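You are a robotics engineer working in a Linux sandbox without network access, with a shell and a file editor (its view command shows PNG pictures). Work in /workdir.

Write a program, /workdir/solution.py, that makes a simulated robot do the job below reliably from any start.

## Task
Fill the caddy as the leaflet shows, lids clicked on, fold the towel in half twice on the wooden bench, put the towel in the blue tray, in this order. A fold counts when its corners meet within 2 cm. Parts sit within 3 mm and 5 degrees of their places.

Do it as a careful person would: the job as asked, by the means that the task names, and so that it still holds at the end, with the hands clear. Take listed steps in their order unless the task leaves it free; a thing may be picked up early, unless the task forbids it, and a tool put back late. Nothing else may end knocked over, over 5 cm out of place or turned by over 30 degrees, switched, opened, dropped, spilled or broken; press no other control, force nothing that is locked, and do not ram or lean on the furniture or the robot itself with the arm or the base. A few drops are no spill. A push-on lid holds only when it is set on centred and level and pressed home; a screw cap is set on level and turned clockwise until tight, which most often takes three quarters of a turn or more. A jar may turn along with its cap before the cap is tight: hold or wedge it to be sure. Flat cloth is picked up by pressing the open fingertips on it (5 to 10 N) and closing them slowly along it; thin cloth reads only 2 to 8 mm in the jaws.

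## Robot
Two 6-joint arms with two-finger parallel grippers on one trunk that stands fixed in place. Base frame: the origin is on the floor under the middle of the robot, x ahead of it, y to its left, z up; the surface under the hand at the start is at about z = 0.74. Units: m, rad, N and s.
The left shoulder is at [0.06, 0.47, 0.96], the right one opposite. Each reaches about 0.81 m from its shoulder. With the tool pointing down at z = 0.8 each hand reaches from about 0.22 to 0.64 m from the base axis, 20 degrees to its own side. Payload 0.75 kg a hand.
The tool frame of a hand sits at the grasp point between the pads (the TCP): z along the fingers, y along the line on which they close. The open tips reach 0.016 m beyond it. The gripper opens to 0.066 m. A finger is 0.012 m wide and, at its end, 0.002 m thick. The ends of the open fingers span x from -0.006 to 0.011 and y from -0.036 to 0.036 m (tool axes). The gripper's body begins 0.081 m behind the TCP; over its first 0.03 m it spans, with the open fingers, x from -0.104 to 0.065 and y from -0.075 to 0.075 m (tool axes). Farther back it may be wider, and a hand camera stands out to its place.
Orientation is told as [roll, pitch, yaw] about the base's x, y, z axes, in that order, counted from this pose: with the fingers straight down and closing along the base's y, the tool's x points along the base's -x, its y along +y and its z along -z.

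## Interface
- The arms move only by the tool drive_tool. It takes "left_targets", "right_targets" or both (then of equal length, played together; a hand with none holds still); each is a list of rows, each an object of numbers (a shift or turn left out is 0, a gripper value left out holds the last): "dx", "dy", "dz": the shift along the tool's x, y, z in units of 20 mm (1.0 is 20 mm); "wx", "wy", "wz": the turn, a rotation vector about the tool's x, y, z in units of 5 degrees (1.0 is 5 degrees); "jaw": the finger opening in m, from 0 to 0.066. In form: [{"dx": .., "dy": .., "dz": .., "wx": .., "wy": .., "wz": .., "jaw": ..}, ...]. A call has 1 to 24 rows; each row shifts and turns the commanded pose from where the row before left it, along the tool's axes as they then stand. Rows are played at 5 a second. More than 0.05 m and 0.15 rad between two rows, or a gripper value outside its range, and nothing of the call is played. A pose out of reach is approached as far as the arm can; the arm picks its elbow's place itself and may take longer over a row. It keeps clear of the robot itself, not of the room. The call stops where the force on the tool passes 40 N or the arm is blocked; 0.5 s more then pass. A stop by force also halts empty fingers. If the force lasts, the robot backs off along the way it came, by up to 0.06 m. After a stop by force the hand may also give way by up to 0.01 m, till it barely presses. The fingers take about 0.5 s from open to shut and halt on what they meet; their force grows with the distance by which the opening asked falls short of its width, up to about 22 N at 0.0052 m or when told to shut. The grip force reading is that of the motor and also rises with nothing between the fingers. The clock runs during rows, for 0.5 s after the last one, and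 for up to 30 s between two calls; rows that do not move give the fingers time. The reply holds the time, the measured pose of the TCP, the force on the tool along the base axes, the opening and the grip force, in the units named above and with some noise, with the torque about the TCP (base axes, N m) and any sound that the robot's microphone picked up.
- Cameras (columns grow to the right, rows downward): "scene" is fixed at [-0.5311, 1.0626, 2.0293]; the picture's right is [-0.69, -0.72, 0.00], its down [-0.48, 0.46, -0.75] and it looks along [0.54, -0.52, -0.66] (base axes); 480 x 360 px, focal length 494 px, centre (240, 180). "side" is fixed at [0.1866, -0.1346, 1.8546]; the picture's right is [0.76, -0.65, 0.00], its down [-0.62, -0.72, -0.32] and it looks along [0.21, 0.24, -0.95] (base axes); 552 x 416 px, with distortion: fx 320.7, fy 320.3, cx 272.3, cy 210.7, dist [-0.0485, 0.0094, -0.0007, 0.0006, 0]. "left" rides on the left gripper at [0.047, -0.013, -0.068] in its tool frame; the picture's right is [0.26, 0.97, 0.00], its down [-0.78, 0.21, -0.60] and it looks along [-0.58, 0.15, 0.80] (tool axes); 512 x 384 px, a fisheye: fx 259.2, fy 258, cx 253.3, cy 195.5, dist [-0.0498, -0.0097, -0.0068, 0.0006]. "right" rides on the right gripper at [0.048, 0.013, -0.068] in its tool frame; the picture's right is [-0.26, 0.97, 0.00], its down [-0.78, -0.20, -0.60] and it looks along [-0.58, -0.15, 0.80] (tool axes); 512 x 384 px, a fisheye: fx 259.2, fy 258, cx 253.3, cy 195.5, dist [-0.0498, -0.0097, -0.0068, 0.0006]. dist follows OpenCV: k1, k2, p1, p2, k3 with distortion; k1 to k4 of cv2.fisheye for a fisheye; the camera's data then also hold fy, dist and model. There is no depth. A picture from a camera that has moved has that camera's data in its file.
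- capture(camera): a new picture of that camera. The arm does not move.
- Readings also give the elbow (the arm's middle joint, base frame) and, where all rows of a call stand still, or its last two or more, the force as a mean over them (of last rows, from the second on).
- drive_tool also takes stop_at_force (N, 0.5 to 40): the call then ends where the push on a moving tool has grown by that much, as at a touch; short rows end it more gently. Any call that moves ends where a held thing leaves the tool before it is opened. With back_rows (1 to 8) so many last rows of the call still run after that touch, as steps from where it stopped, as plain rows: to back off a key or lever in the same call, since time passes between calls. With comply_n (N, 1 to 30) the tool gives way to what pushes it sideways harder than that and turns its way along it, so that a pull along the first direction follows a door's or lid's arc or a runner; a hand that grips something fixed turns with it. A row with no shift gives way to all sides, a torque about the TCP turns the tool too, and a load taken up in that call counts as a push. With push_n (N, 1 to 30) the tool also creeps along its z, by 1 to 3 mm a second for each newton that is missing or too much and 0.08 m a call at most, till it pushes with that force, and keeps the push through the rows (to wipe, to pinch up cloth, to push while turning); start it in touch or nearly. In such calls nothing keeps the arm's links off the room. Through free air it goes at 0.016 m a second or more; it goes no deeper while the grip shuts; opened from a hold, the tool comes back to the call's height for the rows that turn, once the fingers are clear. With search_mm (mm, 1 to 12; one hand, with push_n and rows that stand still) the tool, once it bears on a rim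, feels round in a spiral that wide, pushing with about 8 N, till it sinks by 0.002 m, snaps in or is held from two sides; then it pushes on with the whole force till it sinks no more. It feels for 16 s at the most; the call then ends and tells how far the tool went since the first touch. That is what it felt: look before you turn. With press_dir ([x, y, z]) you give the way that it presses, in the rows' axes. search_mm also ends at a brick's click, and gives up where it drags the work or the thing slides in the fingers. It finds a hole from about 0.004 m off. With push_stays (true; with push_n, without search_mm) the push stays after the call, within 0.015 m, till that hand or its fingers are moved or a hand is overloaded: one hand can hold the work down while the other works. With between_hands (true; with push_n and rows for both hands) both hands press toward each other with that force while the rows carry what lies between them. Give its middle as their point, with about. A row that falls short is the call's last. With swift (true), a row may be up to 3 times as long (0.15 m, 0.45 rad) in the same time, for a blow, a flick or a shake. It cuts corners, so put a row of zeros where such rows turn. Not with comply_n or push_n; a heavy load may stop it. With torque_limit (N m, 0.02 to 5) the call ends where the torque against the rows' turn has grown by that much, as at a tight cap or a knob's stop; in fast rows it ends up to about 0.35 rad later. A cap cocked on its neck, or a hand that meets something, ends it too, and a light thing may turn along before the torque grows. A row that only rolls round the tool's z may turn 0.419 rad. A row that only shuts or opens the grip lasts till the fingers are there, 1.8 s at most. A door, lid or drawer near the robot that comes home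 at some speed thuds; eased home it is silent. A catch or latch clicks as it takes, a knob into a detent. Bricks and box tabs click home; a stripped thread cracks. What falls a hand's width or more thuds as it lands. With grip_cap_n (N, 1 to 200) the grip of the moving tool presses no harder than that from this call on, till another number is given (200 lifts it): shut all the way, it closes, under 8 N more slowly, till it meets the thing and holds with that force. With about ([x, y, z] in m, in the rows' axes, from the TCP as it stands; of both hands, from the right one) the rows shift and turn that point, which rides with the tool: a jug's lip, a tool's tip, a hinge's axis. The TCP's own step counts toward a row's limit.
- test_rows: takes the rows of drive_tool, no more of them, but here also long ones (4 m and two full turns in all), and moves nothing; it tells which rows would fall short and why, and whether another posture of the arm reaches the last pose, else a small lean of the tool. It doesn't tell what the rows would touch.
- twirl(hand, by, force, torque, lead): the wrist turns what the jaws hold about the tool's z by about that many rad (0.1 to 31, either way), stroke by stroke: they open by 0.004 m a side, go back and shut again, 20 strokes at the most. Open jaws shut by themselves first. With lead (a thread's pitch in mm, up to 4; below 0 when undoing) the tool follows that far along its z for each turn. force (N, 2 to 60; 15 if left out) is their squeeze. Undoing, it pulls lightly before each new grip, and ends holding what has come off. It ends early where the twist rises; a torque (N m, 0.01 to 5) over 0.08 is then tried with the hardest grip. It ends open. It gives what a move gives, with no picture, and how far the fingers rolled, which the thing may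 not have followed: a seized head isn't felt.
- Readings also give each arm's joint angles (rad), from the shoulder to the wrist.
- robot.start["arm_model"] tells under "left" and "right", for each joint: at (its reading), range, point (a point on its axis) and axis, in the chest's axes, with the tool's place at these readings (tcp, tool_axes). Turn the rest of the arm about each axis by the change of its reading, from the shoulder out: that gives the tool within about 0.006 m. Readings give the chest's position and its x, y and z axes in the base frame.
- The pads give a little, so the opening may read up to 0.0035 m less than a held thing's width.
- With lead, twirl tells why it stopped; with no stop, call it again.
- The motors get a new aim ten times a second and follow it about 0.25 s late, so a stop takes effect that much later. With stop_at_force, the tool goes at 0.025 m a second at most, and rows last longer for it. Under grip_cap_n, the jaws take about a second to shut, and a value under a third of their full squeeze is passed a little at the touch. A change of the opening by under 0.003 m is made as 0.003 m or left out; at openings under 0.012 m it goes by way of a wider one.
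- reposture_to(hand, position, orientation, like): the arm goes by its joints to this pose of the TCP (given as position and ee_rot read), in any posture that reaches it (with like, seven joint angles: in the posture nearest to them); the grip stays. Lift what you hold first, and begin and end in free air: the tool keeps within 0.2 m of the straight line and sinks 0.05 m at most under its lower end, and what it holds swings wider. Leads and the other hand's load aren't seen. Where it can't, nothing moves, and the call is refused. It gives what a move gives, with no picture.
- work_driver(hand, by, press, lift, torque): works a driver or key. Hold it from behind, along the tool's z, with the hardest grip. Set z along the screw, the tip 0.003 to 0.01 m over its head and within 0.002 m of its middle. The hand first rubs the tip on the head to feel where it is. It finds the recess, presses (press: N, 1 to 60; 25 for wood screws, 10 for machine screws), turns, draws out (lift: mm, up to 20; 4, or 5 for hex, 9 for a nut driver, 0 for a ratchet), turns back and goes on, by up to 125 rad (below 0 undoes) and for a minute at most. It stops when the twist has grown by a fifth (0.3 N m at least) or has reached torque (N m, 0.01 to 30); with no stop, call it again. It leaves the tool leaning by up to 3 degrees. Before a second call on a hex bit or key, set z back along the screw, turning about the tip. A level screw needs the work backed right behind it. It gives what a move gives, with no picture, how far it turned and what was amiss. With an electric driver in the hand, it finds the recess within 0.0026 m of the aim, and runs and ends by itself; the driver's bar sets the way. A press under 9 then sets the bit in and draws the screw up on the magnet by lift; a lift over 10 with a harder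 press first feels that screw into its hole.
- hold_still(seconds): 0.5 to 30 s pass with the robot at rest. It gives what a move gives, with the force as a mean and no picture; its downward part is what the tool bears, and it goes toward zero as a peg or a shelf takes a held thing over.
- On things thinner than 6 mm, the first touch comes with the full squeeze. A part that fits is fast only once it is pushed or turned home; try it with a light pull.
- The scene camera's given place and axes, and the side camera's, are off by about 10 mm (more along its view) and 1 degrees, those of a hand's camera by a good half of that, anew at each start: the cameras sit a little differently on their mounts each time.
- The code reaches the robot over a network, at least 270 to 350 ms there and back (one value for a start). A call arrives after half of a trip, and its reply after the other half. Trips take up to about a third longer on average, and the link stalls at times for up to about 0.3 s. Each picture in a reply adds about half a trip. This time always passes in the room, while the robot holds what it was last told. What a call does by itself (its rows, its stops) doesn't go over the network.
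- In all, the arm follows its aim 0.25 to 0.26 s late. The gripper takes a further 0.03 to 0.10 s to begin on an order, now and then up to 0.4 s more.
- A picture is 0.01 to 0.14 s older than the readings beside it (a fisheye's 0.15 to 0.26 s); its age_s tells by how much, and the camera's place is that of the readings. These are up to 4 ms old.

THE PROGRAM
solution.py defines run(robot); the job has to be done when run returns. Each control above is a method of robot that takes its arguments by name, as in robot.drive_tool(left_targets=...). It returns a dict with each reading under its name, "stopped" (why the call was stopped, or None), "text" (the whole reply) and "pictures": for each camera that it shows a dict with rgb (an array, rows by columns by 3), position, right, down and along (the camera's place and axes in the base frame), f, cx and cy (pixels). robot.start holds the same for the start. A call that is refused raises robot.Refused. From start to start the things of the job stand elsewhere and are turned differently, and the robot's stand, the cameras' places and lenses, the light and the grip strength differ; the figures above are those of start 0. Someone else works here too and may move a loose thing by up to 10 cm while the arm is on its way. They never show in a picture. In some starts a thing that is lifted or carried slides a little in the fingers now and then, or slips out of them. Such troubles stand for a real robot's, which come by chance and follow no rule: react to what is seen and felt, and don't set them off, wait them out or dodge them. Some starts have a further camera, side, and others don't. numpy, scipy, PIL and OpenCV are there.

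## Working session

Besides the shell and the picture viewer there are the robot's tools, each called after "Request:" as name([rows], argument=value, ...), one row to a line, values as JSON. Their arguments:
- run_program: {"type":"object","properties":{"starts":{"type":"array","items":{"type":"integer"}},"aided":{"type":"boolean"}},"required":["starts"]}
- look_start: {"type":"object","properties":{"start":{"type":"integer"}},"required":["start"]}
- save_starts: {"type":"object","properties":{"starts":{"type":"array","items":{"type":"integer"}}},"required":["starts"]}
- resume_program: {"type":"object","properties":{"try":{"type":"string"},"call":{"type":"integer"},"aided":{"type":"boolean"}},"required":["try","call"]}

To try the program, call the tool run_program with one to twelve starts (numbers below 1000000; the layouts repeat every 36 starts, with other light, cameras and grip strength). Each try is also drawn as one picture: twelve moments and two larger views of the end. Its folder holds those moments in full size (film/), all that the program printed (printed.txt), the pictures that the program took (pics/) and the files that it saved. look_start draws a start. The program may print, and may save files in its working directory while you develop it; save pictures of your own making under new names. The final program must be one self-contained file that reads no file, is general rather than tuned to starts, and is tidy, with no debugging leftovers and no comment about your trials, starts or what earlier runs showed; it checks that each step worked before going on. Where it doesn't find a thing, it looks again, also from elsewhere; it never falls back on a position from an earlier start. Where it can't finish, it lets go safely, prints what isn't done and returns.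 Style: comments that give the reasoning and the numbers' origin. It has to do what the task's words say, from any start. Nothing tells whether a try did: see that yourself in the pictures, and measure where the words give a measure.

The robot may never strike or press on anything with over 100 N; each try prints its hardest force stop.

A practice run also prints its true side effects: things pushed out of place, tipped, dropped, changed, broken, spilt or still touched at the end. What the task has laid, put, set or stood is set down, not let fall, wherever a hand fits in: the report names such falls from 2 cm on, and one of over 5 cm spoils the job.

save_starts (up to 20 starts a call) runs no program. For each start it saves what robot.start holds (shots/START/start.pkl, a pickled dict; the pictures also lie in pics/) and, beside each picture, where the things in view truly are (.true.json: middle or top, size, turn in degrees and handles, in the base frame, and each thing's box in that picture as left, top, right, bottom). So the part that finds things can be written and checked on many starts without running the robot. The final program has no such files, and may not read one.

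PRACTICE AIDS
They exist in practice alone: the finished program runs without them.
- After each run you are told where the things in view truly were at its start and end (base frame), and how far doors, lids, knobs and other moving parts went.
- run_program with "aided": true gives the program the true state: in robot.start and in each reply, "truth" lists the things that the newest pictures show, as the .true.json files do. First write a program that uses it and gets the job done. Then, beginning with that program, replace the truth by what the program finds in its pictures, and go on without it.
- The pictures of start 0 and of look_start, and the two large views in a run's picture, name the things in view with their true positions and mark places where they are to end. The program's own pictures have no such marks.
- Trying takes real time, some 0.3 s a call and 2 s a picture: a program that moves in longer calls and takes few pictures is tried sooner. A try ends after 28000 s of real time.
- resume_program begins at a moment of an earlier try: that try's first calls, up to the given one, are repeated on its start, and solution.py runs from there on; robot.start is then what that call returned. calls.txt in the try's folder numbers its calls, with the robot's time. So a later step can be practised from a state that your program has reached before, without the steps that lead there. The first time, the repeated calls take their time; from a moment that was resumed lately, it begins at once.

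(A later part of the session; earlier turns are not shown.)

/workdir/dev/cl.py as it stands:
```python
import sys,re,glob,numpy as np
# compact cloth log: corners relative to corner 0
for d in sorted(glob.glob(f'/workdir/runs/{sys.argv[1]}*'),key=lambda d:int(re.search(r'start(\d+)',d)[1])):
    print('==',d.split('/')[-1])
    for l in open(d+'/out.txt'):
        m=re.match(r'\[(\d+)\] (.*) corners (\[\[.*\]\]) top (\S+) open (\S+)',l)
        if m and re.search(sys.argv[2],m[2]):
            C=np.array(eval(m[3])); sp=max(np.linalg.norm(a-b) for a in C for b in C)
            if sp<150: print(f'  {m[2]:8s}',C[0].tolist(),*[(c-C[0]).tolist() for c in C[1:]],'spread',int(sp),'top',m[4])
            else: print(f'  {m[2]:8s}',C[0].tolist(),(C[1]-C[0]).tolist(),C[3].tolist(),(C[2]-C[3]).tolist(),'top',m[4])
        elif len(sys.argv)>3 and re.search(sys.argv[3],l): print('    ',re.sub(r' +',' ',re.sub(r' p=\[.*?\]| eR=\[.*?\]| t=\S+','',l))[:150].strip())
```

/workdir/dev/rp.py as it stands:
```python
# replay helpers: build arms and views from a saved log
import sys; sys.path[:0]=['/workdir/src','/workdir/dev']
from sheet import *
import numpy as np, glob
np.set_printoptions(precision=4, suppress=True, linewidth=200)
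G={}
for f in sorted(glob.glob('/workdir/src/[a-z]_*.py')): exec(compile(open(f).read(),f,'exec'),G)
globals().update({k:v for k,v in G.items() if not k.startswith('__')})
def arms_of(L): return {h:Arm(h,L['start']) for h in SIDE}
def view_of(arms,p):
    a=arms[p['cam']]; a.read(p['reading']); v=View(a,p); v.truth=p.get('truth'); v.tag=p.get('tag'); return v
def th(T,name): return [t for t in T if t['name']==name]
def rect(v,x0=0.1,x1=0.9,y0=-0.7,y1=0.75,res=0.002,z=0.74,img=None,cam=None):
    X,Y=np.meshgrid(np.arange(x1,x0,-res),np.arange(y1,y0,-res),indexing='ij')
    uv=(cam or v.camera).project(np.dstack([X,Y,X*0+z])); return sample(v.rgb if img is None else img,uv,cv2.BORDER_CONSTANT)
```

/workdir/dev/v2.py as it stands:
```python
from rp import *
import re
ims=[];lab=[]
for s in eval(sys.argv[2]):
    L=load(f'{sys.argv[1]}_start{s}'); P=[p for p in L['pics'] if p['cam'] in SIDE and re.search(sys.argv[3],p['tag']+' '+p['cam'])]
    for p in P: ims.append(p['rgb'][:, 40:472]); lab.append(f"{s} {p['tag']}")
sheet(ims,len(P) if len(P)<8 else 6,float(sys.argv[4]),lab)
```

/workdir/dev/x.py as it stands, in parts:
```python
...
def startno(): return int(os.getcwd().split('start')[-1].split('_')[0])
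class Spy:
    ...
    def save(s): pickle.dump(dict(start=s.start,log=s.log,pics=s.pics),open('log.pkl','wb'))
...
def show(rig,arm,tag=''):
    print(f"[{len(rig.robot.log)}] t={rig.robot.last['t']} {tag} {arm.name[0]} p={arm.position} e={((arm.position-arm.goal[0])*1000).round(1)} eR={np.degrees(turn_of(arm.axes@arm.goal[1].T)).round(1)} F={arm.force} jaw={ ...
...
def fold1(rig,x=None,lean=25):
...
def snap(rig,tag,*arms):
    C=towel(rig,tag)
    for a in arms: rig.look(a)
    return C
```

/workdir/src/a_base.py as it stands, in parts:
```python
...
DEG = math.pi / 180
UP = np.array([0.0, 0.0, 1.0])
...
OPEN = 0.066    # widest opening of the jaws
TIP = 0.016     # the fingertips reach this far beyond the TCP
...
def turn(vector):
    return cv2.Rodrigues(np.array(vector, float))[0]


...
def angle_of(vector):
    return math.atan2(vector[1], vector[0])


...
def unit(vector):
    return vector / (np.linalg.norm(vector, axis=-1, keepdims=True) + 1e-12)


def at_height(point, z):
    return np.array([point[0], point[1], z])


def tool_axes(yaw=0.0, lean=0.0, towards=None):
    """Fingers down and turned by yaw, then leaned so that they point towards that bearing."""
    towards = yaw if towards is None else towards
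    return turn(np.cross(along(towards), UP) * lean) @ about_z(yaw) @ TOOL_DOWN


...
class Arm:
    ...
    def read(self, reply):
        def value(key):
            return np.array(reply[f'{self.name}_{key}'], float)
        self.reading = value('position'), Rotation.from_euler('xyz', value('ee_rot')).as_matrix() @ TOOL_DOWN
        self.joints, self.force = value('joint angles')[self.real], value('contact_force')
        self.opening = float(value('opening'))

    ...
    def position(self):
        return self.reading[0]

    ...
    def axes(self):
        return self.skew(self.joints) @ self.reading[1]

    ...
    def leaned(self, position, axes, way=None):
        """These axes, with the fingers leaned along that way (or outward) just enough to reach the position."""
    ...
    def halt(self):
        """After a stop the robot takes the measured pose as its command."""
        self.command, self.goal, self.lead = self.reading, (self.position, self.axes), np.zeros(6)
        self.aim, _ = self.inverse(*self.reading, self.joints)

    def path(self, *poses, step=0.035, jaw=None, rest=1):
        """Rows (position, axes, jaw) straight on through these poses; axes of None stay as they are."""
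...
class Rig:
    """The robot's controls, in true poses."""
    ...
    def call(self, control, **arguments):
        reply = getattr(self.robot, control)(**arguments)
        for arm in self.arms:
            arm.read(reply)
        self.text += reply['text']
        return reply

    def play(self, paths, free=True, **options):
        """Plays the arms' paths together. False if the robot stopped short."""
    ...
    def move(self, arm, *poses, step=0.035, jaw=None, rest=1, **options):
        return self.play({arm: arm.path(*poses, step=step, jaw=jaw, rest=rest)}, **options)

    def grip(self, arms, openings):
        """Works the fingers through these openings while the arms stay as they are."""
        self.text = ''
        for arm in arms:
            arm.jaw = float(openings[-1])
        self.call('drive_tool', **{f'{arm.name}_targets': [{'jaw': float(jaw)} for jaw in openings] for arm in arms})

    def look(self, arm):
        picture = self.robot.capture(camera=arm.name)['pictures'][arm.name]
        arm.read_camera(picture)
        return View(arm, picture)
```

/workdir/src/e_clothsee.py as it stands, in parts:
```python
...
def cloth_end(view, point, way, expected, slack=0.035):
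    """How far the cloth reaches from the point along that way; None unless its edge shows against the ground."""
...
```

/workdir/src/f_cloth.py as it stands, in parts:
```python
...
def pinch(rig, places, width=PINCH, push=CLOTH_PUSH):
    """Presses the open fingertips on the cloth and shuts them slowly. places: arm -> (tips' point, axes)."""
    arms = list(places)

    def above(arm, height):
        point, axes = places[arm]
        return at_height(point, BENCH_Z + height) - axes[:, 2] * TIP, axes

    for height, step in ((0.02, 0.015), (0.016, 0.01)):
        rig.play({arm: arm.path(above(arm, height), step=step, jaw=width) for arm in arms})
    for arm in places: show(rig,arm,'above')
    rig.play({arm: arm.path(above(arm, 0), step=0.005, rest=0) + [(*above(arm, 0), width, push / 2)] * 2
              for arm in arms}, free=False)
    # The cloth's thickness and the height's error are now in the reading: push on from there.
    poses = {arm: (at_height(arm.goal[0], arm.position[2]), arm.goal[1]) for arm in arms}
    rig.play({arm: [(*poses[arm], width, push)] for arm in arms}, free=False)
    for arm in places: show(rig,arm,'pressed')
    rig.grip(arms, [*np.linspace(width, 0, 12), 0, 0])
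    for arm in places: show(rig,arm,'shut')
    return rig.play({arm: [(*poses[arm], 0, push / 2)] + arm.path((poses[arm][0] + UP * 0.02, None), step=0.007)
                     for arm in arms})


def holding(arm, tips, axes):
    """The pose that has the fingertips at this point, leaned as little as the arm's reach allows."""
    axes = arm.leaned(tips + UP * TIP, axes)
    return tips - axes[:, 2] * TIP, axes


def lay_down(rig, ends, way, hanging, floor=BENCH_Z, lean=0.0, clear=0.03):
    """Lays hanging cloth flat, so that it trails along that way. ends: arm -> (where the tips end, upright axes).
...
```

```bash
cd /workdir; python - <<'E'
s=open('src/a_base.py').read()
old=s[s.index("    def grip(self"):s.index("    def look(self")]
new='''    def grip(self, arms, openings):
        """Works the fingers through these openings while the arms stay as they are. False if cut short."""
        self.text = ''
        rows = [{'jaw': float(jaw)} for jaw in openings]
        stopped = self.call('drive_tool', **{f'{arm.name}_targets': rows for arm in arms})['stopped']
        for arm in arms:
            arm.jaw = rows[-1]['jaw']
            if stopped:
                arm.halt()
        return not stopped

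'''
s=s.replace(old,new); open('src/a_base.py','w').write(s)
s=open('src/f_cloth.py').read()
s=s.replace("""    for arm in places: show(rig,arm,'above')
""","").replace("""    for arm in places: show(rig,arm,'pressed')
    rig.grip(arms, [*np.linspace(width, 0, 12), 0, 0])
""","""    if not rig.grip(arms, [*np.arange(width, 0, -0.0035), 0, 0, 0]):
        rig.play({arm: [(*poses[arm], arm.opening, push)] for arm in arms}, free=False)
        rig.grip(arms, [*np.arange(max(arm.opening for arm in arms), 0, -0.0035), 0, 0, 0])
""")
open('src/f_cloth.py','w').write(s)
E
cat >> dev/x.py <<'E'
def fold2(rig,C,g=0.078,w=0.042,edge=0.003,short=0.034):
    L,R=rig.arms; u=unit((C[3]+C[2]-C[0]-C[1])*[1,1,0]); f=np.cross(u,UP)
    q=C[1]-f*g+u*(w/2+edge); B=tool_axes(angle_of(f))
    rig.play({L:L.path((np.array([0.40,0.30,0.98]),tool_axes(-90*DEG,-10*DEG))),R:R.path((at_height(q,0.85),B),jaw=w)})
    pinch(rig,{R:(q,B)},w); snap(rig,'pinched')
    rig.move(R,(at_height(q-u*0.03,0.80),B),(at_height(q-u*0.09,0.985),B),step=0.012,rest=2); C=snap(rig,'up')
    e=(C[2]+C[3])/2-f*g-u*short
    rig.move(R,holding(R,at_height(e-u*0.20,0.95),B),holding(R,at_height(e-u*0.12,0.90),B),holding(R,at_height(e-u*0.04,0.82),B),holding(R,at_height(e,0.756),B),step=0.012,rest=2); snap(rig,'laid',R)
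    rig.grip([R],[0.01,0.02,0.03,0.03])
    rig.move(R,(R.goal[0]+UP*0.06,None),holding(R,at_height(e-u*0.08-f*0.03,0.92),B),jaw=0.03,rest=0); rig.move(R,R.goal,jaw=OPEN,rest=2); return snap(rig,'fold 2',R),u,f
E
cat > solution.py <<'E'
exec(open('/workdir/dev/x.py').read())
def run(robot):
    sp=Spy(robot); rig=Rig(sp); n=startno()//36; L,R=rig.arms
    try:
        C,u,f=fold2(rig,fold1(rig)); tray=rig.tray
        w,edge=[(0.042,0.004),(0.055,0.004),(0.062,0.004),(0.05,0.015)][n%4]
        q=C.mean(0)-f*0.075; q=q+u*(min((C-q)@u)-edge-w/2); A=R.leaned(at_height(q,0.80),tool_axes(angle_of(f)),f); B=tool_axes(0)
        rig.move(R,(at_height(q,0.81)-A[:,2]*TIP,A),jaw=w)
        pinch(rig,{R:(q,A)},w); snap(rig,'pinched',R)
        rig.move(R,holding(R,at_height(q-u*0.02,0.82),B),holding(R,at_height(q-u*0.08,0.92),B),holding(R,at_height(q-u*0.15,0.99),B),step=0.015,rest=2); snap(rig,'hanging',L); show(rig,R,'shut')
        lay_down(rig,{R:(tray.middle-tray.ways[0]*0.07,tool_axes(tray.bearing+90*DEG))},tray.ways[0],0.225-w-edge,floor=TRAY_FLOOR,clear=0.05)
        rig.move(R,(at_height(tray.middle-[0.03,0,0],0.97),tool_axes(0)),jaw=OPEN); snap(rig,'in tray',R); print('tray',tray.middle)
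    finally: sp.save()
E
```

```text
(no output)
```

Request:
run_program(starts=[4,43,91,130,152,183], aided=true)

```text
start 4: the program ran to its end; ended at 153 s after 72 calls; force stops 0; side effects: none; picture: runs/015_start4/film.png
truly, at the start (base frame, m): topping caddy middle [0.308, 0.408, 0.755], turned -85.0 degrees; syrup bottle middle [0.538, 0.469, 0.799], turned 88.0 degrees; oil bottle middle [0.344, 0.547, 0.799], turned 67.0 degrees; sugar shaker middle [0.419, 0.569, 0.772], turned -48.0 degrees; cocoa shaker middle [0.753, 0.49, 0.772], turned -7.0 degrees; bottle lid middle [0.438, 0.406, 0.757], turned -171.0 degrees; bottle lid middle [0.62, 0.515, 0.757], turned -66.0 degrees; shaker lid middle [0.526, 0.317, 0.747], turned -124.0 degrees; shaker lid middle [0.595, 0.349, 0.747], turned 77.0 degrees; towel middle [0.41, 0.055, 0.741], its own corners [[0.234, -0.171, 0.741], [0.551, -0.188, 0.741], [0.579, 0.273, 0.741], [0.262, 0.29, 0.743]], 100% lying open; wooden bench top [0.56, 0.05, 0.74], turned -90.0 degrees; blue tray top [0.415, -0.315, 0.745], turned -90.0 degrees; blue tray middle [0.415, -0.315, 0.755], turned -90.0 degrees
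truly, at the end (base frame, m): topping caddy middle [0.308, 0.408, 0.755], turned -85.0 degrees; syrup bottle middle [0.538, 0.469, 0.799], turned 88.0 degrees; oil bottle middle [0.344, 0.547, 0.799], turned 67.0 degrees; sugar shaker middle [0.419, 0.569, 0.772], turned -48.0 degrees; cocoa shaker middle [0.753, 0.49, 0.772], turned -7.0 degrees; bottle lid middle [0.438, 0.406, 0.757], turned -171.0 degrees; bottle lid middle [0.62, 0.515, 0.757], turned -66.0 degrees; shaker lid middle [0.526, 0.317, 0.747], turned -124.0 degrees; shaker lid middle [0.595, 0.349, 0.747], turned 77.0 degrees; towel middle [0.466, -0.243, 0.76], its own corners [[0.308, -0.282, 0.75], [0.463, -0.294, 0.746], [0.486, -0.073, 0.742], [0.489, -0.077, 0.741]], 32% lying open; wooden bench top [0.56, 0.05, 0.74], turned -90.0 degrees; blue tray top [0.415, -0.315, 0.745], turned -90.0 degrees; blue tray middle [0.415, -0.315, 0.755], turned -90.0 degrees; topping set leaflet middle [0.786, 0.142, 0.873], turned -95.0 degrees

start 43: the program ran to its end; ended at 153 s after 72 calls; force stops 0; side effects: none; picture: runs/015_start43/film.png
truly, at the start (base frame, m): topping caddy middle [0.368, 0.35, 0.755], turned -89.0 degrees; syrup bottle middle [0.695, 0.238, 0.799], turned 51.0 degrees; oil bottle middle [0.442, 0.468, 0.799], turned 106.0 degrees; sugar shaker middle [0.619, 0.446, 0.772], turned 172.0 degrees; cocoa shaker middle [0.533, 0.55, 0.772], turned -130.0 degrees; bottle lid middle [0.517, 0.301, 0.757], turned 62.0 degrees; bottle lid middle [0.556, 0.364, 0.757], turned 12.0 degrees; shaker lid middle [0.601, 0.284, 0.747], turned -30.0 degrees; shaker lid middle [0.609, 0.561, 0.747], turned 74.0 degrees; towel middle [0.532, -0.008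, 0.741], its own corners [[0.365, -0.24, 0.741], [0.683, -0.245, 0.741], [0.692, 0.216, 0.741], [0.375, 0.221, 0.743]], 100% lying open; wooden bench top [0.61, 0.0, 0.74], turned -90.0 degrees; blue tray top [0.465, -0.365, 0.745], turned -90.0 degrees
truly, at the end (base frame, m): topping caddy middle [0.368, 0.35, 0.755], turned -89.0 degrees; syrup bottle middle [0.695, 0.238, 0.799], turned 51.0 degrees; oil bottle middle [0.442, 0.468, 0.799], turned 106.0 degrees; sugar shaker middle [0.619, 0.446, 0.772], turned 172.0 degrees; cocoa shaker middle [0.533, 0.55, 0.772], turned -130.0 degrees; bottle lid middle [0.517, 0.301, 0.757], turned 62.0 degrees; bottle lid middle [0.556, 0.364, 0.757], turned 12.0 degrees; shaker lid middle [0.601, 0.284, 0.747], turned -30.0 degrees; shaker lid middle [0.609, 0.561, 0.747], turned 74.0 degrees; towel middle [0.347, -0.136, 0.747], its own corners [[0.322, -0.237, 0.756], [0.359, -0.12, 0.773], [0.424, -0.014, 0.743], [0.422, -0.015, 0.741]], 28% lying open; wooden bench top [0.61, 0.0, 0.74], turned -90.0 degrees; blue tray top [0.465, -0.365, 0.745], turned -90.0 degrees; blue tray middle [0.465, -0.365, 0.755], turned -90.0 degrees

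start 91: the program ran to its end; ended at 144 s after 71 calls; force stops 0; side effects: none; picture: runs/015_start91/film.png
truly, at the start (base frame, m): topping caddy middle [0.329, 0.375, 0.755], turned -96.0 degrees; syrup bottle middle [0.61, 0.355, 0.799], turned 179.0 degrees; oil bottle middle [0.757, 0.495, 0.799], turned -17.0 degrees; sugar shaker middle [0.678, 0.307, 0.772], turned 10.0 degrees; cocoa shaker middle [0.486, 0.393, 0.772], turned 5.0 degrees; bottle lid middle [0.662, 0.441, 0.757], turned 15.0 degrees; bottle lid middle [0.595, 0.447, 0.757], turned 157.0 degrees; shaker lid middle [0.3, 0.545, 0.747], turned 77.0 degrees; shaker lid middle [0.515, 0.494, 0.747], turned -96.0 degrees; towel middle [0.492, 0.062, 0.741], its own corners [[0.35, -0.186, 0.741], [0.666, -0.159, 0.741], [0.629, 0.301, 0.741], [0.313, 0.274, 0.743]], 100% lying open; wooden bench top [0.56, 0.05, 0.74], turned -90.0 degrees; blue tray top [0.415, -0.315, 0.745], turned -90.0 degrees; blue tray middle [0.415, -0.315, 0.755], turned -90.0 degrees; topping set leaflet middle [0.773, 0.016, 0.873], turned -84.0 degrees
truly, at the end (base frame, m): topping caddy middle [0.329, 0.375, 0.755], turned -96.0 degrees; syrup bottle middle [0.61, 0.355, 0.799], turned 179.0 degrees; oil bottle middle [0.757, 0.495, 0.799], turned -17.0 degrees; sugar shaker middle [0.678, 0.307, 0.772], turned 10.0 degrees; cocoa shaker middle [0.486, 0.393, 0.772], turned 5.0 degrees; bottle lid middle [0.662, 0.441, 0.757], turned 15.0 degrees; bottle lid middle [0.595, 0.447, 0.757], turned 157.0 degrees; shaker lid middle [0.3, 0.545, 0.747], turned 77.0 degrees; shaker lid middle [0.515, 0.494, 0.747], turned -96.0 degrees; towel middle [0.43, -0.248, 0.759], its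 own corners [[0.33, -0.31, 0.746], [0.409, -0.249, 0.752], [0.477, -0.079, 0.743], [0.481, -0.084, 0.741]], 30% lying open; wooden bench top [0.56, 0.05, 0.74], turned -90.0 degrees; blue tray top [0.415, -0.315, 0.745], turned -90.0 degrees; blue tray middle [0.415, -0.315, 0.755], turned -90.0 degrees

start 130: the program ran to its end; ended at 152 s after 73 calls; force stops 0; side effects: towel tray was pushed out of place; picture: runs/015_start130/film.png
truly, at the start (base frame, m): topping caddy middle [0.393, 0.335, 0.755], turned -90.0 degrees; syrup bottle middle [0.577, 0.313, 0.799], turned 71.0 degrees; oil bottle middle [0.533, 0.416, 0.799], turned -102.0 degrees; sugar shaker middle [0.674, 0.29, 0.772], turned -31.0 degrees; cocoa shaker middle [0.591, 0.566, 0.772], turned 3.0 degrees; bottle lid middle [0.664, 0.438, 0.757], turned 148.0 degrees; bottle lid middle [0.5, 0.282, 0.757], turned -155.0 degrees; shaker lid middle [0.436, 0.478, 0.747], turned -43.0 degrees; shaker lid middle [0.329, 0.489, 0.747], turned 170.0 degrees; towel middle [0.547, 0.004, 0.741], its own corners [[0.371, -0.221, 0.741], [0.688, -0.239, 0.741], [0.717, 0.22, 0.741], [0.401, 0.239, 0.743]], 100% lying open; wooden bench top [0.61, 0.0, 0.74], turned -90.0 degrees; blue tray top [0.465, -0.365, 0.745], turned -90.0 degrees; blue tray middle [0.465, -0.365, 0.755], turned -90.0 degrees
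truly, at the end (base frame, m): topping caddy middle [0.393, 0.335, 0.755], turned -90.0 degrees; syrup bottle middle [0.577, 0.313, 0.799], turned 71.0 degrees; oil bottle middle [0.533, 0.416, 0.799], turned -102.0 degrees; sugar shaker middle [0.674, 0.29, 0.772], turned -31.0 degrees; cocoa shaker middle [0.591, 0.566, 0.772], turned 3.0 degrees; bottle lid middle [0.664, 0.438, 0.757], turned 148.0 degrees; bottle lid middle [0.5, 0.282, 0.757], turned -155.0 degrees; shaker lid middle [0.436, 0.478, 0.747], turned -43.0 degrees; shaker lid middle [0.329, 0.489, 0.747], turned 170.0 degrees; towel middle [0.357, -0.104, 0.752], its own corners [[0.321, -0.219, 0.768], [0.391, -0.081, 0.778], [0.466, -0.011, 0.743], [0.455, 0.01, 0.741]], 27% lying open; wooden bench top [0.61, 0.0, 0.74], turned -90.0 degrees; blue tray top [0.511, -0.262, 0.746], turned -1.0 degrees; blue tray middle [0.511, -0.262, 0.756], turned -1.0 degrees

start 152: the program ran to its end; ended at 158 s after 74 calls; force stops 0; side effects: towel tray was pushed out of place; picture: runs/015_start152/film.png
truly, at the start (base frame, m): topping caddy middle [0.323, 0.341, 0.755], turned -92.0 degrees; syrup bottle middle [0.457, 0.288, 0.799], turned -13.0 degrees; oil bottle middle [0.354, 0.463, 0.799], turned 172.0 degrees; sugar shaker middle [0.677, 0.442, 0.772], turned -91.0 degrees; cocoa shaker middle [0.67, 0.264, 0.772], turned -142.0 degrees; bottle lid middle [0.579, 0.365, 0.757], turned 149.0 degrees; bottle lid middle [0.54, 0.428, 0.757], turned -177.0 degrees; shaker lid middle [0.598, 0.258, 0.747], turned -77.0 degrees; shaker lid middle [0.526, 0.294, 0.747], turned -20.0 degrees; towel middle [0.442, -0.055, 0.741], its own corners [[0.281, -0.292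, 0.741], [0.599, -0.289, 0.741], [0.596, 0.173, 0.741], [0.279, 0.17, 0.743]], 100% lying open; wooden bench top [0.56, -0.05, 0.74], turned -90.0 degrees; blue tray top [0.415, -0.415, 0.745], turned -90.0 degrees; topping set leaflet middle [0.755, -0.025, 0.873], turned -90.0 degrees
truly, at the end (base frame, m): topping caddy middle [0.323, 0.341, 0.755], turned -92.0 degrees; syrup bottle middle [0.457, 0.288, 0.799], turned -13.0 degrees; oil bottle middle [0.354, 0.463, 0.799], turned 172.0 degrees; sugar shaker middle [0.677, 0.442, 0.772], turned -91.0 degrees; cocoa shaker middle [0.67, 0.264, 0.772], turned -142.0 degrees; bottle lid middle [0.579, 0.365, 0.757], turned 149.0 degrees; bottle lid middle [0.54, 0.428, 0.757], turned -177.0 degrees; shaker lid middle [0.598, 0.258, 0.747], turned -77.0 degrees; shaker lid middle [0.526, 0.294, 0.747], turned -20.0 degrees; towel middle [0.367, -0.054, 0.742], its own corners [[0.426, -0.291, 0.741], [0.439, -0.286, 0.741], [0.444, 0.173, 0.743], [0.446, 0.165, 0.741]], 53% lying open; wooden bench top [0.56, -0.05, 0.74], turned -90.0 degrees; blue tray top [0.457, -0.353, 0.747], turned 0.0 degrees; blue tray middle [0.457, -0.353, 0.757], turned 0.0 degrees

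start 183: the program ran to its end; ended at 144 s after 71 calls; force stops 0; side effects: none; picture: runs/015_start183/film.png
truly, at the start (base frame, m): topping caddy middle [0.272, 0.323, 0.755], turned -91.0 degrees; syrup bottle middle [0.478, 0.332, 0.799], turned 111.0 degrees; oil bottle middle [0.569, 0.428, 0.799], turned 66.0 degrees; sugar shaker middle [0.389, 0.399, 0.772], turned 84.0 degrees; cocoa shaker middle [0.486, 0.532, 0.772], turned -131.0 degrees; bottle lid middle [0.453, 0.456, 0.757], turned 95.0 degrees; bottle lid middle [0.381, 0.471, 0.757], turned 12.0 degrees; shaker lid middle [0.383, 0.283, 0.747], turned -26.0 degrees; shaker lid middle [0.645, 0.349, 0.747], turned -134.0 degrees; towel middle [0.402, 0.004, 0.741], its own corners [[0.236, -0.229, 0.741], [0.554, -0.233, 0.741], [0.561, 0.229, 0.741], [0.244, 0.232, 0.743]], 100% lying open; wooden bench top [0.51, 0.0, 0.74], turned -90.0 degrees; blue tray top [0.365, -0.365, 0.745], turned -90.0 degrees; blue tray middle [0.365, -0.365, 0.755], turned -90.0 degrees
truly, at the end (base frame, m): topping caddy middle [0.272, 0.323, 0.755], turned -91.0 degrees; syrup bottle middle [0.478, 0.332, 0.799], turned 111.0 degrees; oil bottle middle [0.569, 0.428, 0.799], turned 66.0 degrees; sugar shaker middle [0.389, 0.399, 0.772], turned 84.0 degrees; cocoa shaker middle [0.486, 0.532, 0.772], turned -131.0 degrees; bottle lid middle [0.453, 0.456, 0.757], turned 95.0 degrees; bottle lid middle [0.381, 0.471, 0.757], turned 12.0 degrees; shaker lid middle [0.383, 0.283, 0.747], turned -26.0 degrees; shaker lid middle [0.645, 0.349, 0.747], turned -134.0 degrees; towel middle [0.388, -0.362, 0.765], its own corners [[0.452, -0.266, 0.75], [0.352, -0.319, 0.746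], [0.369, -0.344, 0.746], [0.453, -0.413, 0.754]], 19% lying open; wooden bench top [0.51, 0.0, 0.74], turned -90.0 degrees; blue tray top [0.365, -0.365, 0.745], turned -90.0 degrees; blue tray middle [0.365, -0.365, 0.755], turned -90.0 degrees; topping set leaflet middle [0.728, 0.064, 0.873], turned -96.0 degrees
```

```bash
cd /workdir; python dev/cl.py 015 'fold|pinched|hang|tray' 'shut r|target|STOP|short|stretch|True|False|hand' | cut -c1-200; python dev/v2.py 015 '(4,43,91,130,152,183)' 'laid|pinched|fold 2|hang|tray' 0.6
```

```text
== 015_start4
     [21] shut r e=[ 1.1 -2.3 0.2] F=[0.7 1.9 6.5] jaw=0.0021
  fold 1   [434, -185, 742] [9, 7, -1] [447, 275, 741] [0, 5, 1] top 0.756
     [37] shut r e=[1.2 1.7 0.2] F=[ 1.1 -0.2 5.9] jaw=0.0032
  pinched  [409, -183, 760] [9, -9, -11] [447, 257, 741] [0, 5, 1] top 0.772
  fold 2   [424, 43, 746] [3, 20, 0] [13, 2, -3] [13, -2, -5] spread 24 top 0.767
     [56] shut r e=[ 0.7 -0.7 -0.1] F=[-2.7 -2.3 7.6] jaw=0.0021
  pinched  [410, 37, 792] [17, 22, -45] [26, 4, -49] [26, 0, -51] spread 57 top 0.807
  hanging  [398, -107, 1019] [-121, 12, -234] [436, 37, 741] [0, 5, 1] top 1.027
     [62] shut r e=[ 2.2 -0.1 0.4] F=[6.7 8.8 1.2] jaw=0.0021
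  in tray  [308, -282, 750] [155, -12, -4] [489, -77, 741] [-3, 4, 1] top 0.796
== 015_start43
     [21] shut r e=[-1.5 -1.3 0. ] F=[-1.6 0. 8.9] jaw=0.0019
  fold 1   [432, -254, 742] [10, 7, -1] [464, 205, 741] [1, 5, 1] top 0.756
     [37] shut r e=[ 0.5 -3. 0. ] F=[0.8 0.6 4.7] jaw=0.0019
  pinched  [428, -256, 741] [-10, 0, 1] [462, 194, 741] [1, 4, 1] top 0.778
  fold 2   [321, -207, 760] [50, 107, 14] [438, 1, 741] [2, 1, 2] top 0.79
     [56] shut r e=[-0.2 -0.3 -0.2] F=[1.3 1.6 5.2] jaw=0.0
  pinched  [322, -237, 756] [37, 117, 17] [422, -15, 741] [2, 1, 2] top 0.786
  hanging  [322, -237, 756] [37, 117, 17] [422, -15, 741] [2, 1, 2] top 0.786
     [62] shut r e=[ 7.4 2.3 -0.3] F=[ 0.6 1.3 -5.8] jaw=0.0
  in tray  [322, -237, 756] [37, 117, 17] [422, -15, 741] [2, 1, 2] top 0.786
== 015_start91
     [21] shut r e=[-2.6 0.5 0. ] F=[5.7 4.8 8.9] jaw=0.0019
  fold 1   [437, -177, 742] [12, 6, -1] [447, 283, 741] [-1, 6, 2] top 0.757
     [37] shut r e=[-0.5 0.2 0.3] F=[2.8 4. 7.5] jaw=0.007
  pinched  [424, -189, 750] [12, 4, -2] [450, 267, 741] [-2, 6, 2] top 0.771
  fold 2   [435, 51, 746] [9, 3, -1] [10, 1, -3] [11, -5, -5] spread 13 top 0.77
     [56] shut r e=[-2.8 -3.4 0.4] F=[-0.9 -0.9 9.6] jaw=0.0103
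  pinched  [417, 51, 747] [19, 3, -2] [22, -1, -5] [24, -7, -6] spread 25 top 0.775
  hanging  [425, -122, 950] [-112, 15, -171] [441, 43, 741] [-2, 6, 2] top 1.0
     [62] shut r e=[1.7 2.3 1.1] F=[7. 8.2 0.6] jaw=0.01
  in tray  [330, -310, 746] [79, 61, 6] [481, -84, 741] [-4, 5, 2] top 0.796
== 015_start130
     [21] STOPPED stopped in row 12 (left hand): the held thing left the tool; the commanded pose is now the measured one
     [23] shut r e=[ 3.4 1.7 -0.1] F=[-1. -0.9 12.3] jaw=0.0022
  fold 1   [465, -232, 741] [10, 3, 0] [459, 222, 741] [2, 9, 1] top 0.758
     [39] shut r e=[-0.9 -0.1 0.2] F=[2.7 2.9 8.3] jaw=0.0065
  pinched  [469, -246, 741] [-20, -4, 1] [459, 205, 741] [10, -5, 1] top 0.772
  fold 2   [397, -228, 769] [30, 147, -1] [457, 27, 741] [17, -16, 0] top 0.79
     [58] shut r e=[-0.3 1.4 0.3] F=[0.2 0.4 3.6] jaw=0.0036
  pinched  [397, -228, 769] [30, 147, -1] [457, 27, 741] [17, -16, 0] top 0.79
  hanging  [397, -228, 769] [30, 147, -1] [457, 27, 741] [17, -16, 0] top 0.79
     [64] shut r e=[-6.3 -3.1 -1.9] F=[ 0.9 1. -7.1] jaw=0.005
  in tray  [321, -219, 768] [70, 138, 10] [455, 10, 741] [11, -21, 2] top 0.794
== 015_start152
     [21] shut r e=[-1.9 -1.6 0. ] F=[-0.2 -0.2 6.2] jaw=0.0018
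  fold 1   [429, -293, 742] [13, 6, -1] [446, 165, 741] [-2, 8, 2] top 0.757
     [37] STOPPED stopped in row 12 (right hand): the held thing left the tool; the commanded pose is now the measured one
     [39] shut r e=[ 2.6 -0.4 0.1] F=[-1.6 -4.7 20.7] jaw=0.0
  pinched  [426, -291, 742] [13, 5, -1] [446, 165, 741] [-2, 8, 2] top 0.757
  fold 2   [426, -291, 742] [13, 5, -1] [446, 165, 741] [-2, 8, 2] top 0.757
     [59] shut r e=[-3.1 1. 0.1] F=[ 0.8 -0.2 5.5] jaw=0.0043
  pinched  [426, -291, 742] [13, 5, -1] [446, 165, 741] [-2, 8, 2] top 0.757
  hanging  [426, -291, 742] [13, 5, -1] [446, 165, 741] [-2, 8, 2] top 0.757
     [65] shut r e=[-3.8 -2.6 -4.6] F=[ 0.5 1.7 -8.6] jaw=0.004
  in tray  [426, -291, 741] [13, 5, 0] [446, 165, 741] [-2, 8, 2] top 0.756
== 015_start183
     [21] shut r e=[-0.7 0.3 0.1] F=[ 0.3 -0.3 6.6] jaw=0.0017
  fold 1   [423, -242, 742] [10, 6, -1] [450, 218, 741] [0, 6, 1] top 0.756
     [37] shut r e=[ 0.1 -0.7 0. ] F=[3.2 3.5 5.1] jaw=0.0017
  pinched  [421, -241, 741] [3, 4, 1] [450, 218, 741] [0, 5, 1] top 0.774
  fold 2   [373, -180, 753] [-29, 91, -2] [435, 26, 741] [1, 4, 2] top 0.777
     [56] shut r e=[-2.6 -0.6 -0.1] F=[3.4 3.3 6.8] jaw=0.002
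  pinched  [377, -198, 751] [-41, 87, -2] [424, 10, 741] [2, 3, 2] top 0.778
  hanging  [386, -389, 797] [-74, 101, -51] [-43, 65, -51] [-18, 24, -51] spread 135 top 1.004
     [62] shut r e=[6.3 0.1 2.5] F=[-1.8 0.4 -5. ] jaw=0.002
  in tray  [452, -266, 750] [-100, -53, -4] [-83, -78, -4] [1, -147, 4] spread 147 top 0.812
```

View /workdir/view/s.png

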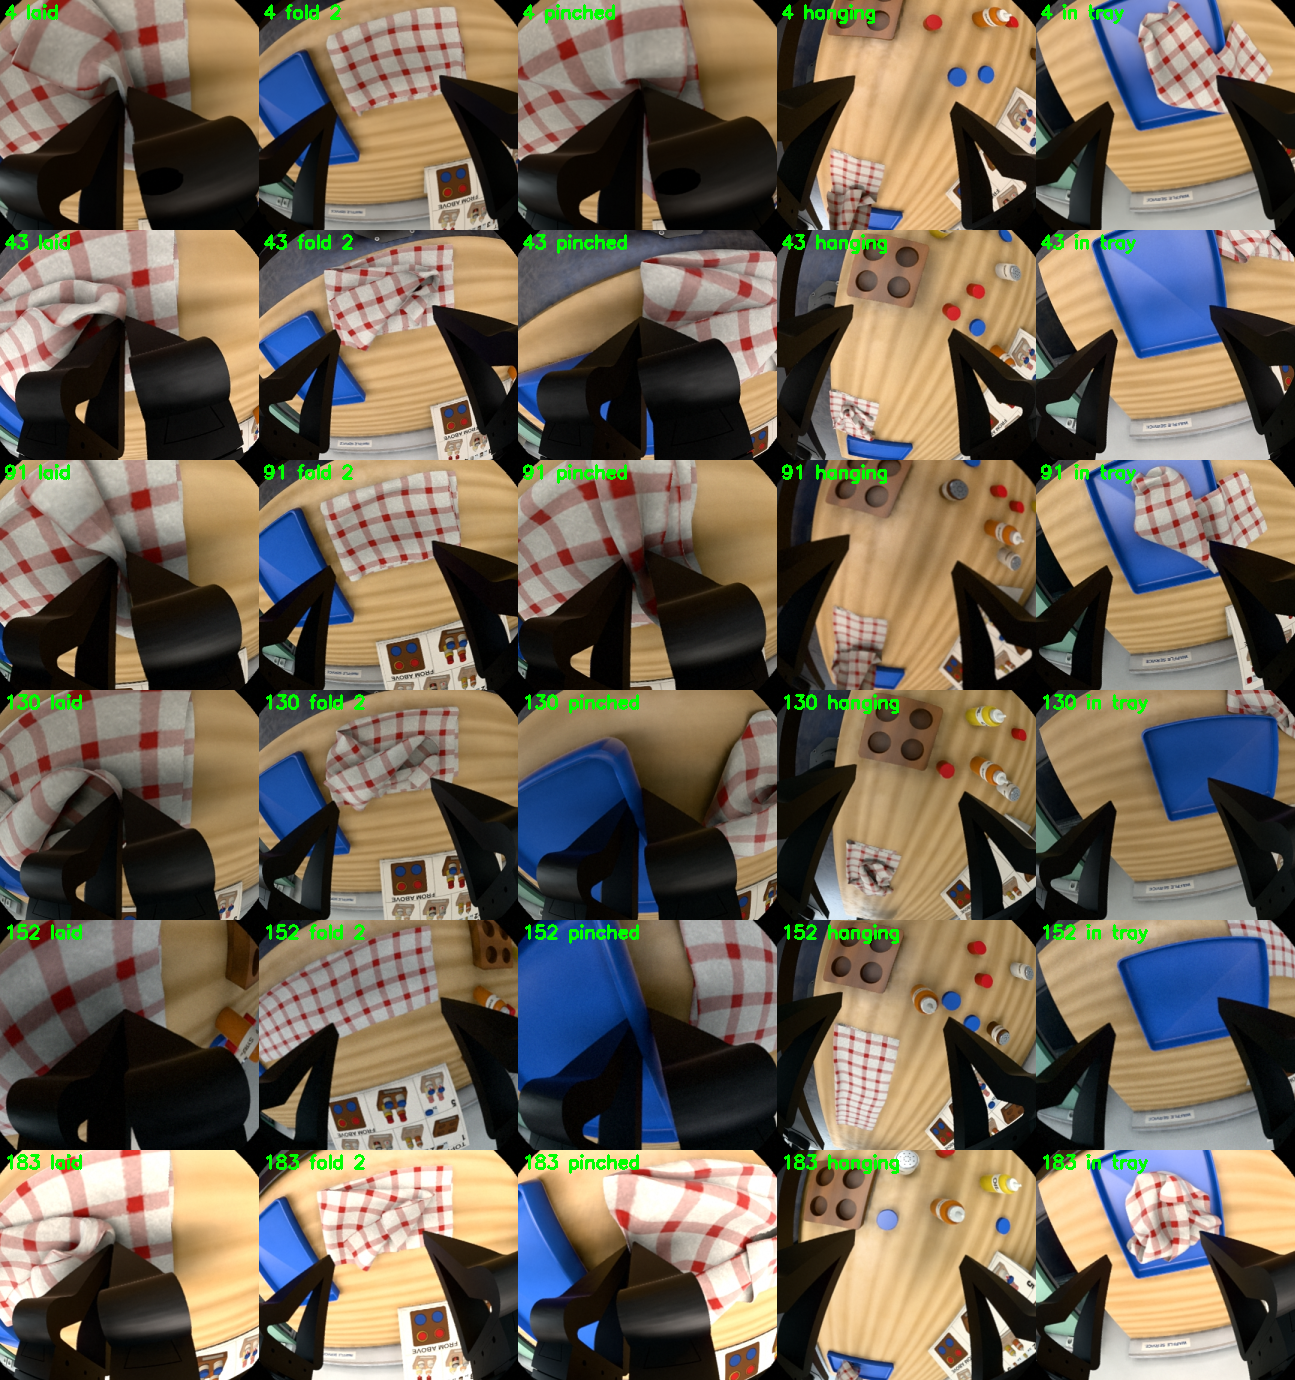

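```bash
cd /workdir; cat >> dev/x.py <<'E'
def edge_pinch(rig,arm,point,out,w=0.055,gap=0.005,static=1.0,lean=(2,2),push=10,tag=''):
    """point: near the edge; out: outward direction. gap: outer tip beyond the edge"""
    f=np.cross(out,UP); f=f*np.sign(f[0]); A0=arm.leaned(at_height(point,0.80),tool_axes(angle_of(f)),f)
    ax=lambda l:turn(np.cross(-out,UP)*l*DEG)@A0
    pose=lambda p,h,l:(at_height(p,BENCH_Z+h)-ax(l)[:,2]*TIP,ax(l))
    c=point+out*(gap-w/2)
    rig.move(arm,pose(c,0.05,lean[0]),jaw=w,rest=2); rig.robot.tag='hover'; v=rig.look(arm)
    e=cloth_end(v,at_height(point,0.742),out,0.0)
    if e is not None: c=c+out*e
    rig.move(arm,pose(c,0.018,lean[0]),step=0.012); rig.move(arm,pose(c,0.014,lean[0]))
    rig.play({arm:arm.path(pose(c,0,lean[0]),step=0.005,rest=0)+[(*pose(c,0,lean[0]),w,push/2)]*2},free=False)
    h=arm.position[2]+arm.axes[2,2]*TIP-BENCH_Z
    rig.play({arm:[(*pose(c,h,lean[0]),w,push)]*2},free=False); z1=arm.position[2]+arm.axes[2,2]*TIP; F1=arm.force[2]
    rig.robot.tag='pressed'; rig.look(arm)
    J=[*np.arange(w-0.0035,0,-0.0035),0,0,0]
    for k in range(3):
        ok=rig.play({arm:[(*pose(c-out*static*(w-j)/2,h,np.interp(w-j,[0,0.015],lean)),j,push) for j in J]},free=False)
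        if ok: break
        J=[j for j in J if j<arm.opening]or[0,0]
    print(f'{tag} edge {e and round(e*1000)} h {h*1000:.1f} z {z1*1000:.1f} F {F1} {arm.force[2]} jaw {arm.opening*1000:.1f} e {((arm.position-arm.goal[0])@out*1000):.1f}')
    c=c-out*static*w/2
    rig.play({arm:[(*pose(c,h,lean[1]),0,push/2)]+arm.path(pose(c,0.02,0),step=0.007)}); rig.robot.tag='held'; rig.look(arm)
    return c
E
cat > solution.py <<'E'
exec(open('/workdir/dev/x.py').read())
def run(robot):
    sp=Spy(robot); rig=Rig(sp); n=startno()//36; L,R=rig.arms
    K=[dict(),dict(lean=(0,0)),dict(lean=(5,1)),dict(gap=-0.012,w=0.05,static=0,lean=(0,0),push=20),dict(gap=0.003,w=0.05,static=0),dict(push=20)][n%6]; print('variant',K)
    try:
        C=fold1(rig); B=tool_axes(0); X=AHEAD; Y=np.array([0,1.,0])
        rig.move(L,(np.array([0.40,0.30,0.98]),tool_axes(-90*DEG,-10*DEG)))
        for k in range(3):
            u=unit((C[3]+C[2]-C[0]-C[1])*[1,1,0]); f=np.cross(u,UP); p=(C[0]+C[1])/2-f*0.072
            rig.move(R,(at_height(p,0.86),tool_axes(angle_of(f))))
            c=edge_pinch(rig,R,p,-u,tag='two',**K)
            rig.move(R,(at_height(c+u*0.03,0.82),None),(at_height(c+u*0.08,0.885),None),step=0.015,rest=2); D=snap(rig,'lift')
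            if min(D[0][2],D[1][2])<0.79: print('FAILED',R.opening); return
            if k==2: break
            rig.move(R,(at_height(c+u*0.0,0.82),None),(at_height(c-u*0.003,0.762),None),step=0.015); rig.grip([R],[0.015,0.03,0.03]); rig.move(R,(R.goal[0]+UP*0.08,None)); C=snap(rig,'back')
        B=R.goal[1]; rig.move(R,(at_height(c-u*0.03,0.93),B),(at_height(c-u*0.10,0.985),B),step=0.015,rest=2); C=snap(rig,'up')
        e=(C[2]+C[3])/2-f*0.078-u*0.036
        rig.move(R,holding(R,at_height(e-u*0.20,0.95),B),holding(R,at_height(e-u*0.12,0.90),B),holding(R,at_height(e-u*0.04,0.82),B),holding(R,at_height(e,0.756),B),step=0.012,rest=2); snap(rig,'laid')
        rig.grip([R],[0.01,0.02,0.03,0.03])
        rig.move(R,(R.goal[0]+UP*0.06,None),holding(R,at_height(e-u*0.08-f*0.03,0.92),B),jaw=0.03,rest=0); rig.move(R,R.goal,jaw=OPEN,rest=2); C=snap(rig,'fold 2',R)
        if np.ptp(C,0).max()>0.04: return
        if 'lean' not in K: K['lean']=(3.5,3.5)
        c=edge_pinch(rig,R,C.mean(0)-f*0.075,u,tag='four',**K)
        rig.move(R,holding(R,at_height(c-u*0.03,0.82),B),holding(R,at_height(c-u*0.08,0.92),B),holding(R,at_height(c-u*0.15,0.99),B),step=0.015,rest=2); C=snap(rig,'hanging')
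        if C[:,2].min()<0.8: print('FAILED',R.opening); return
        tray=rig.tray
        lay_down(rig,{R:(tray.middle-tray.ways[0]*0.07,tool_axes(tray.bearing+90*DEG))},tray.ways[0],0.18,floor=TRAY_FLOOR,clear=0.05)
        rig.move(R,(at_height(tray.middle-[0.03,0,0],0.97),tool_axes(0)),jaw=OPEN); snap(rig,'in tray',R)
    finally: sp.save()
E
```

```text
(no output)
```

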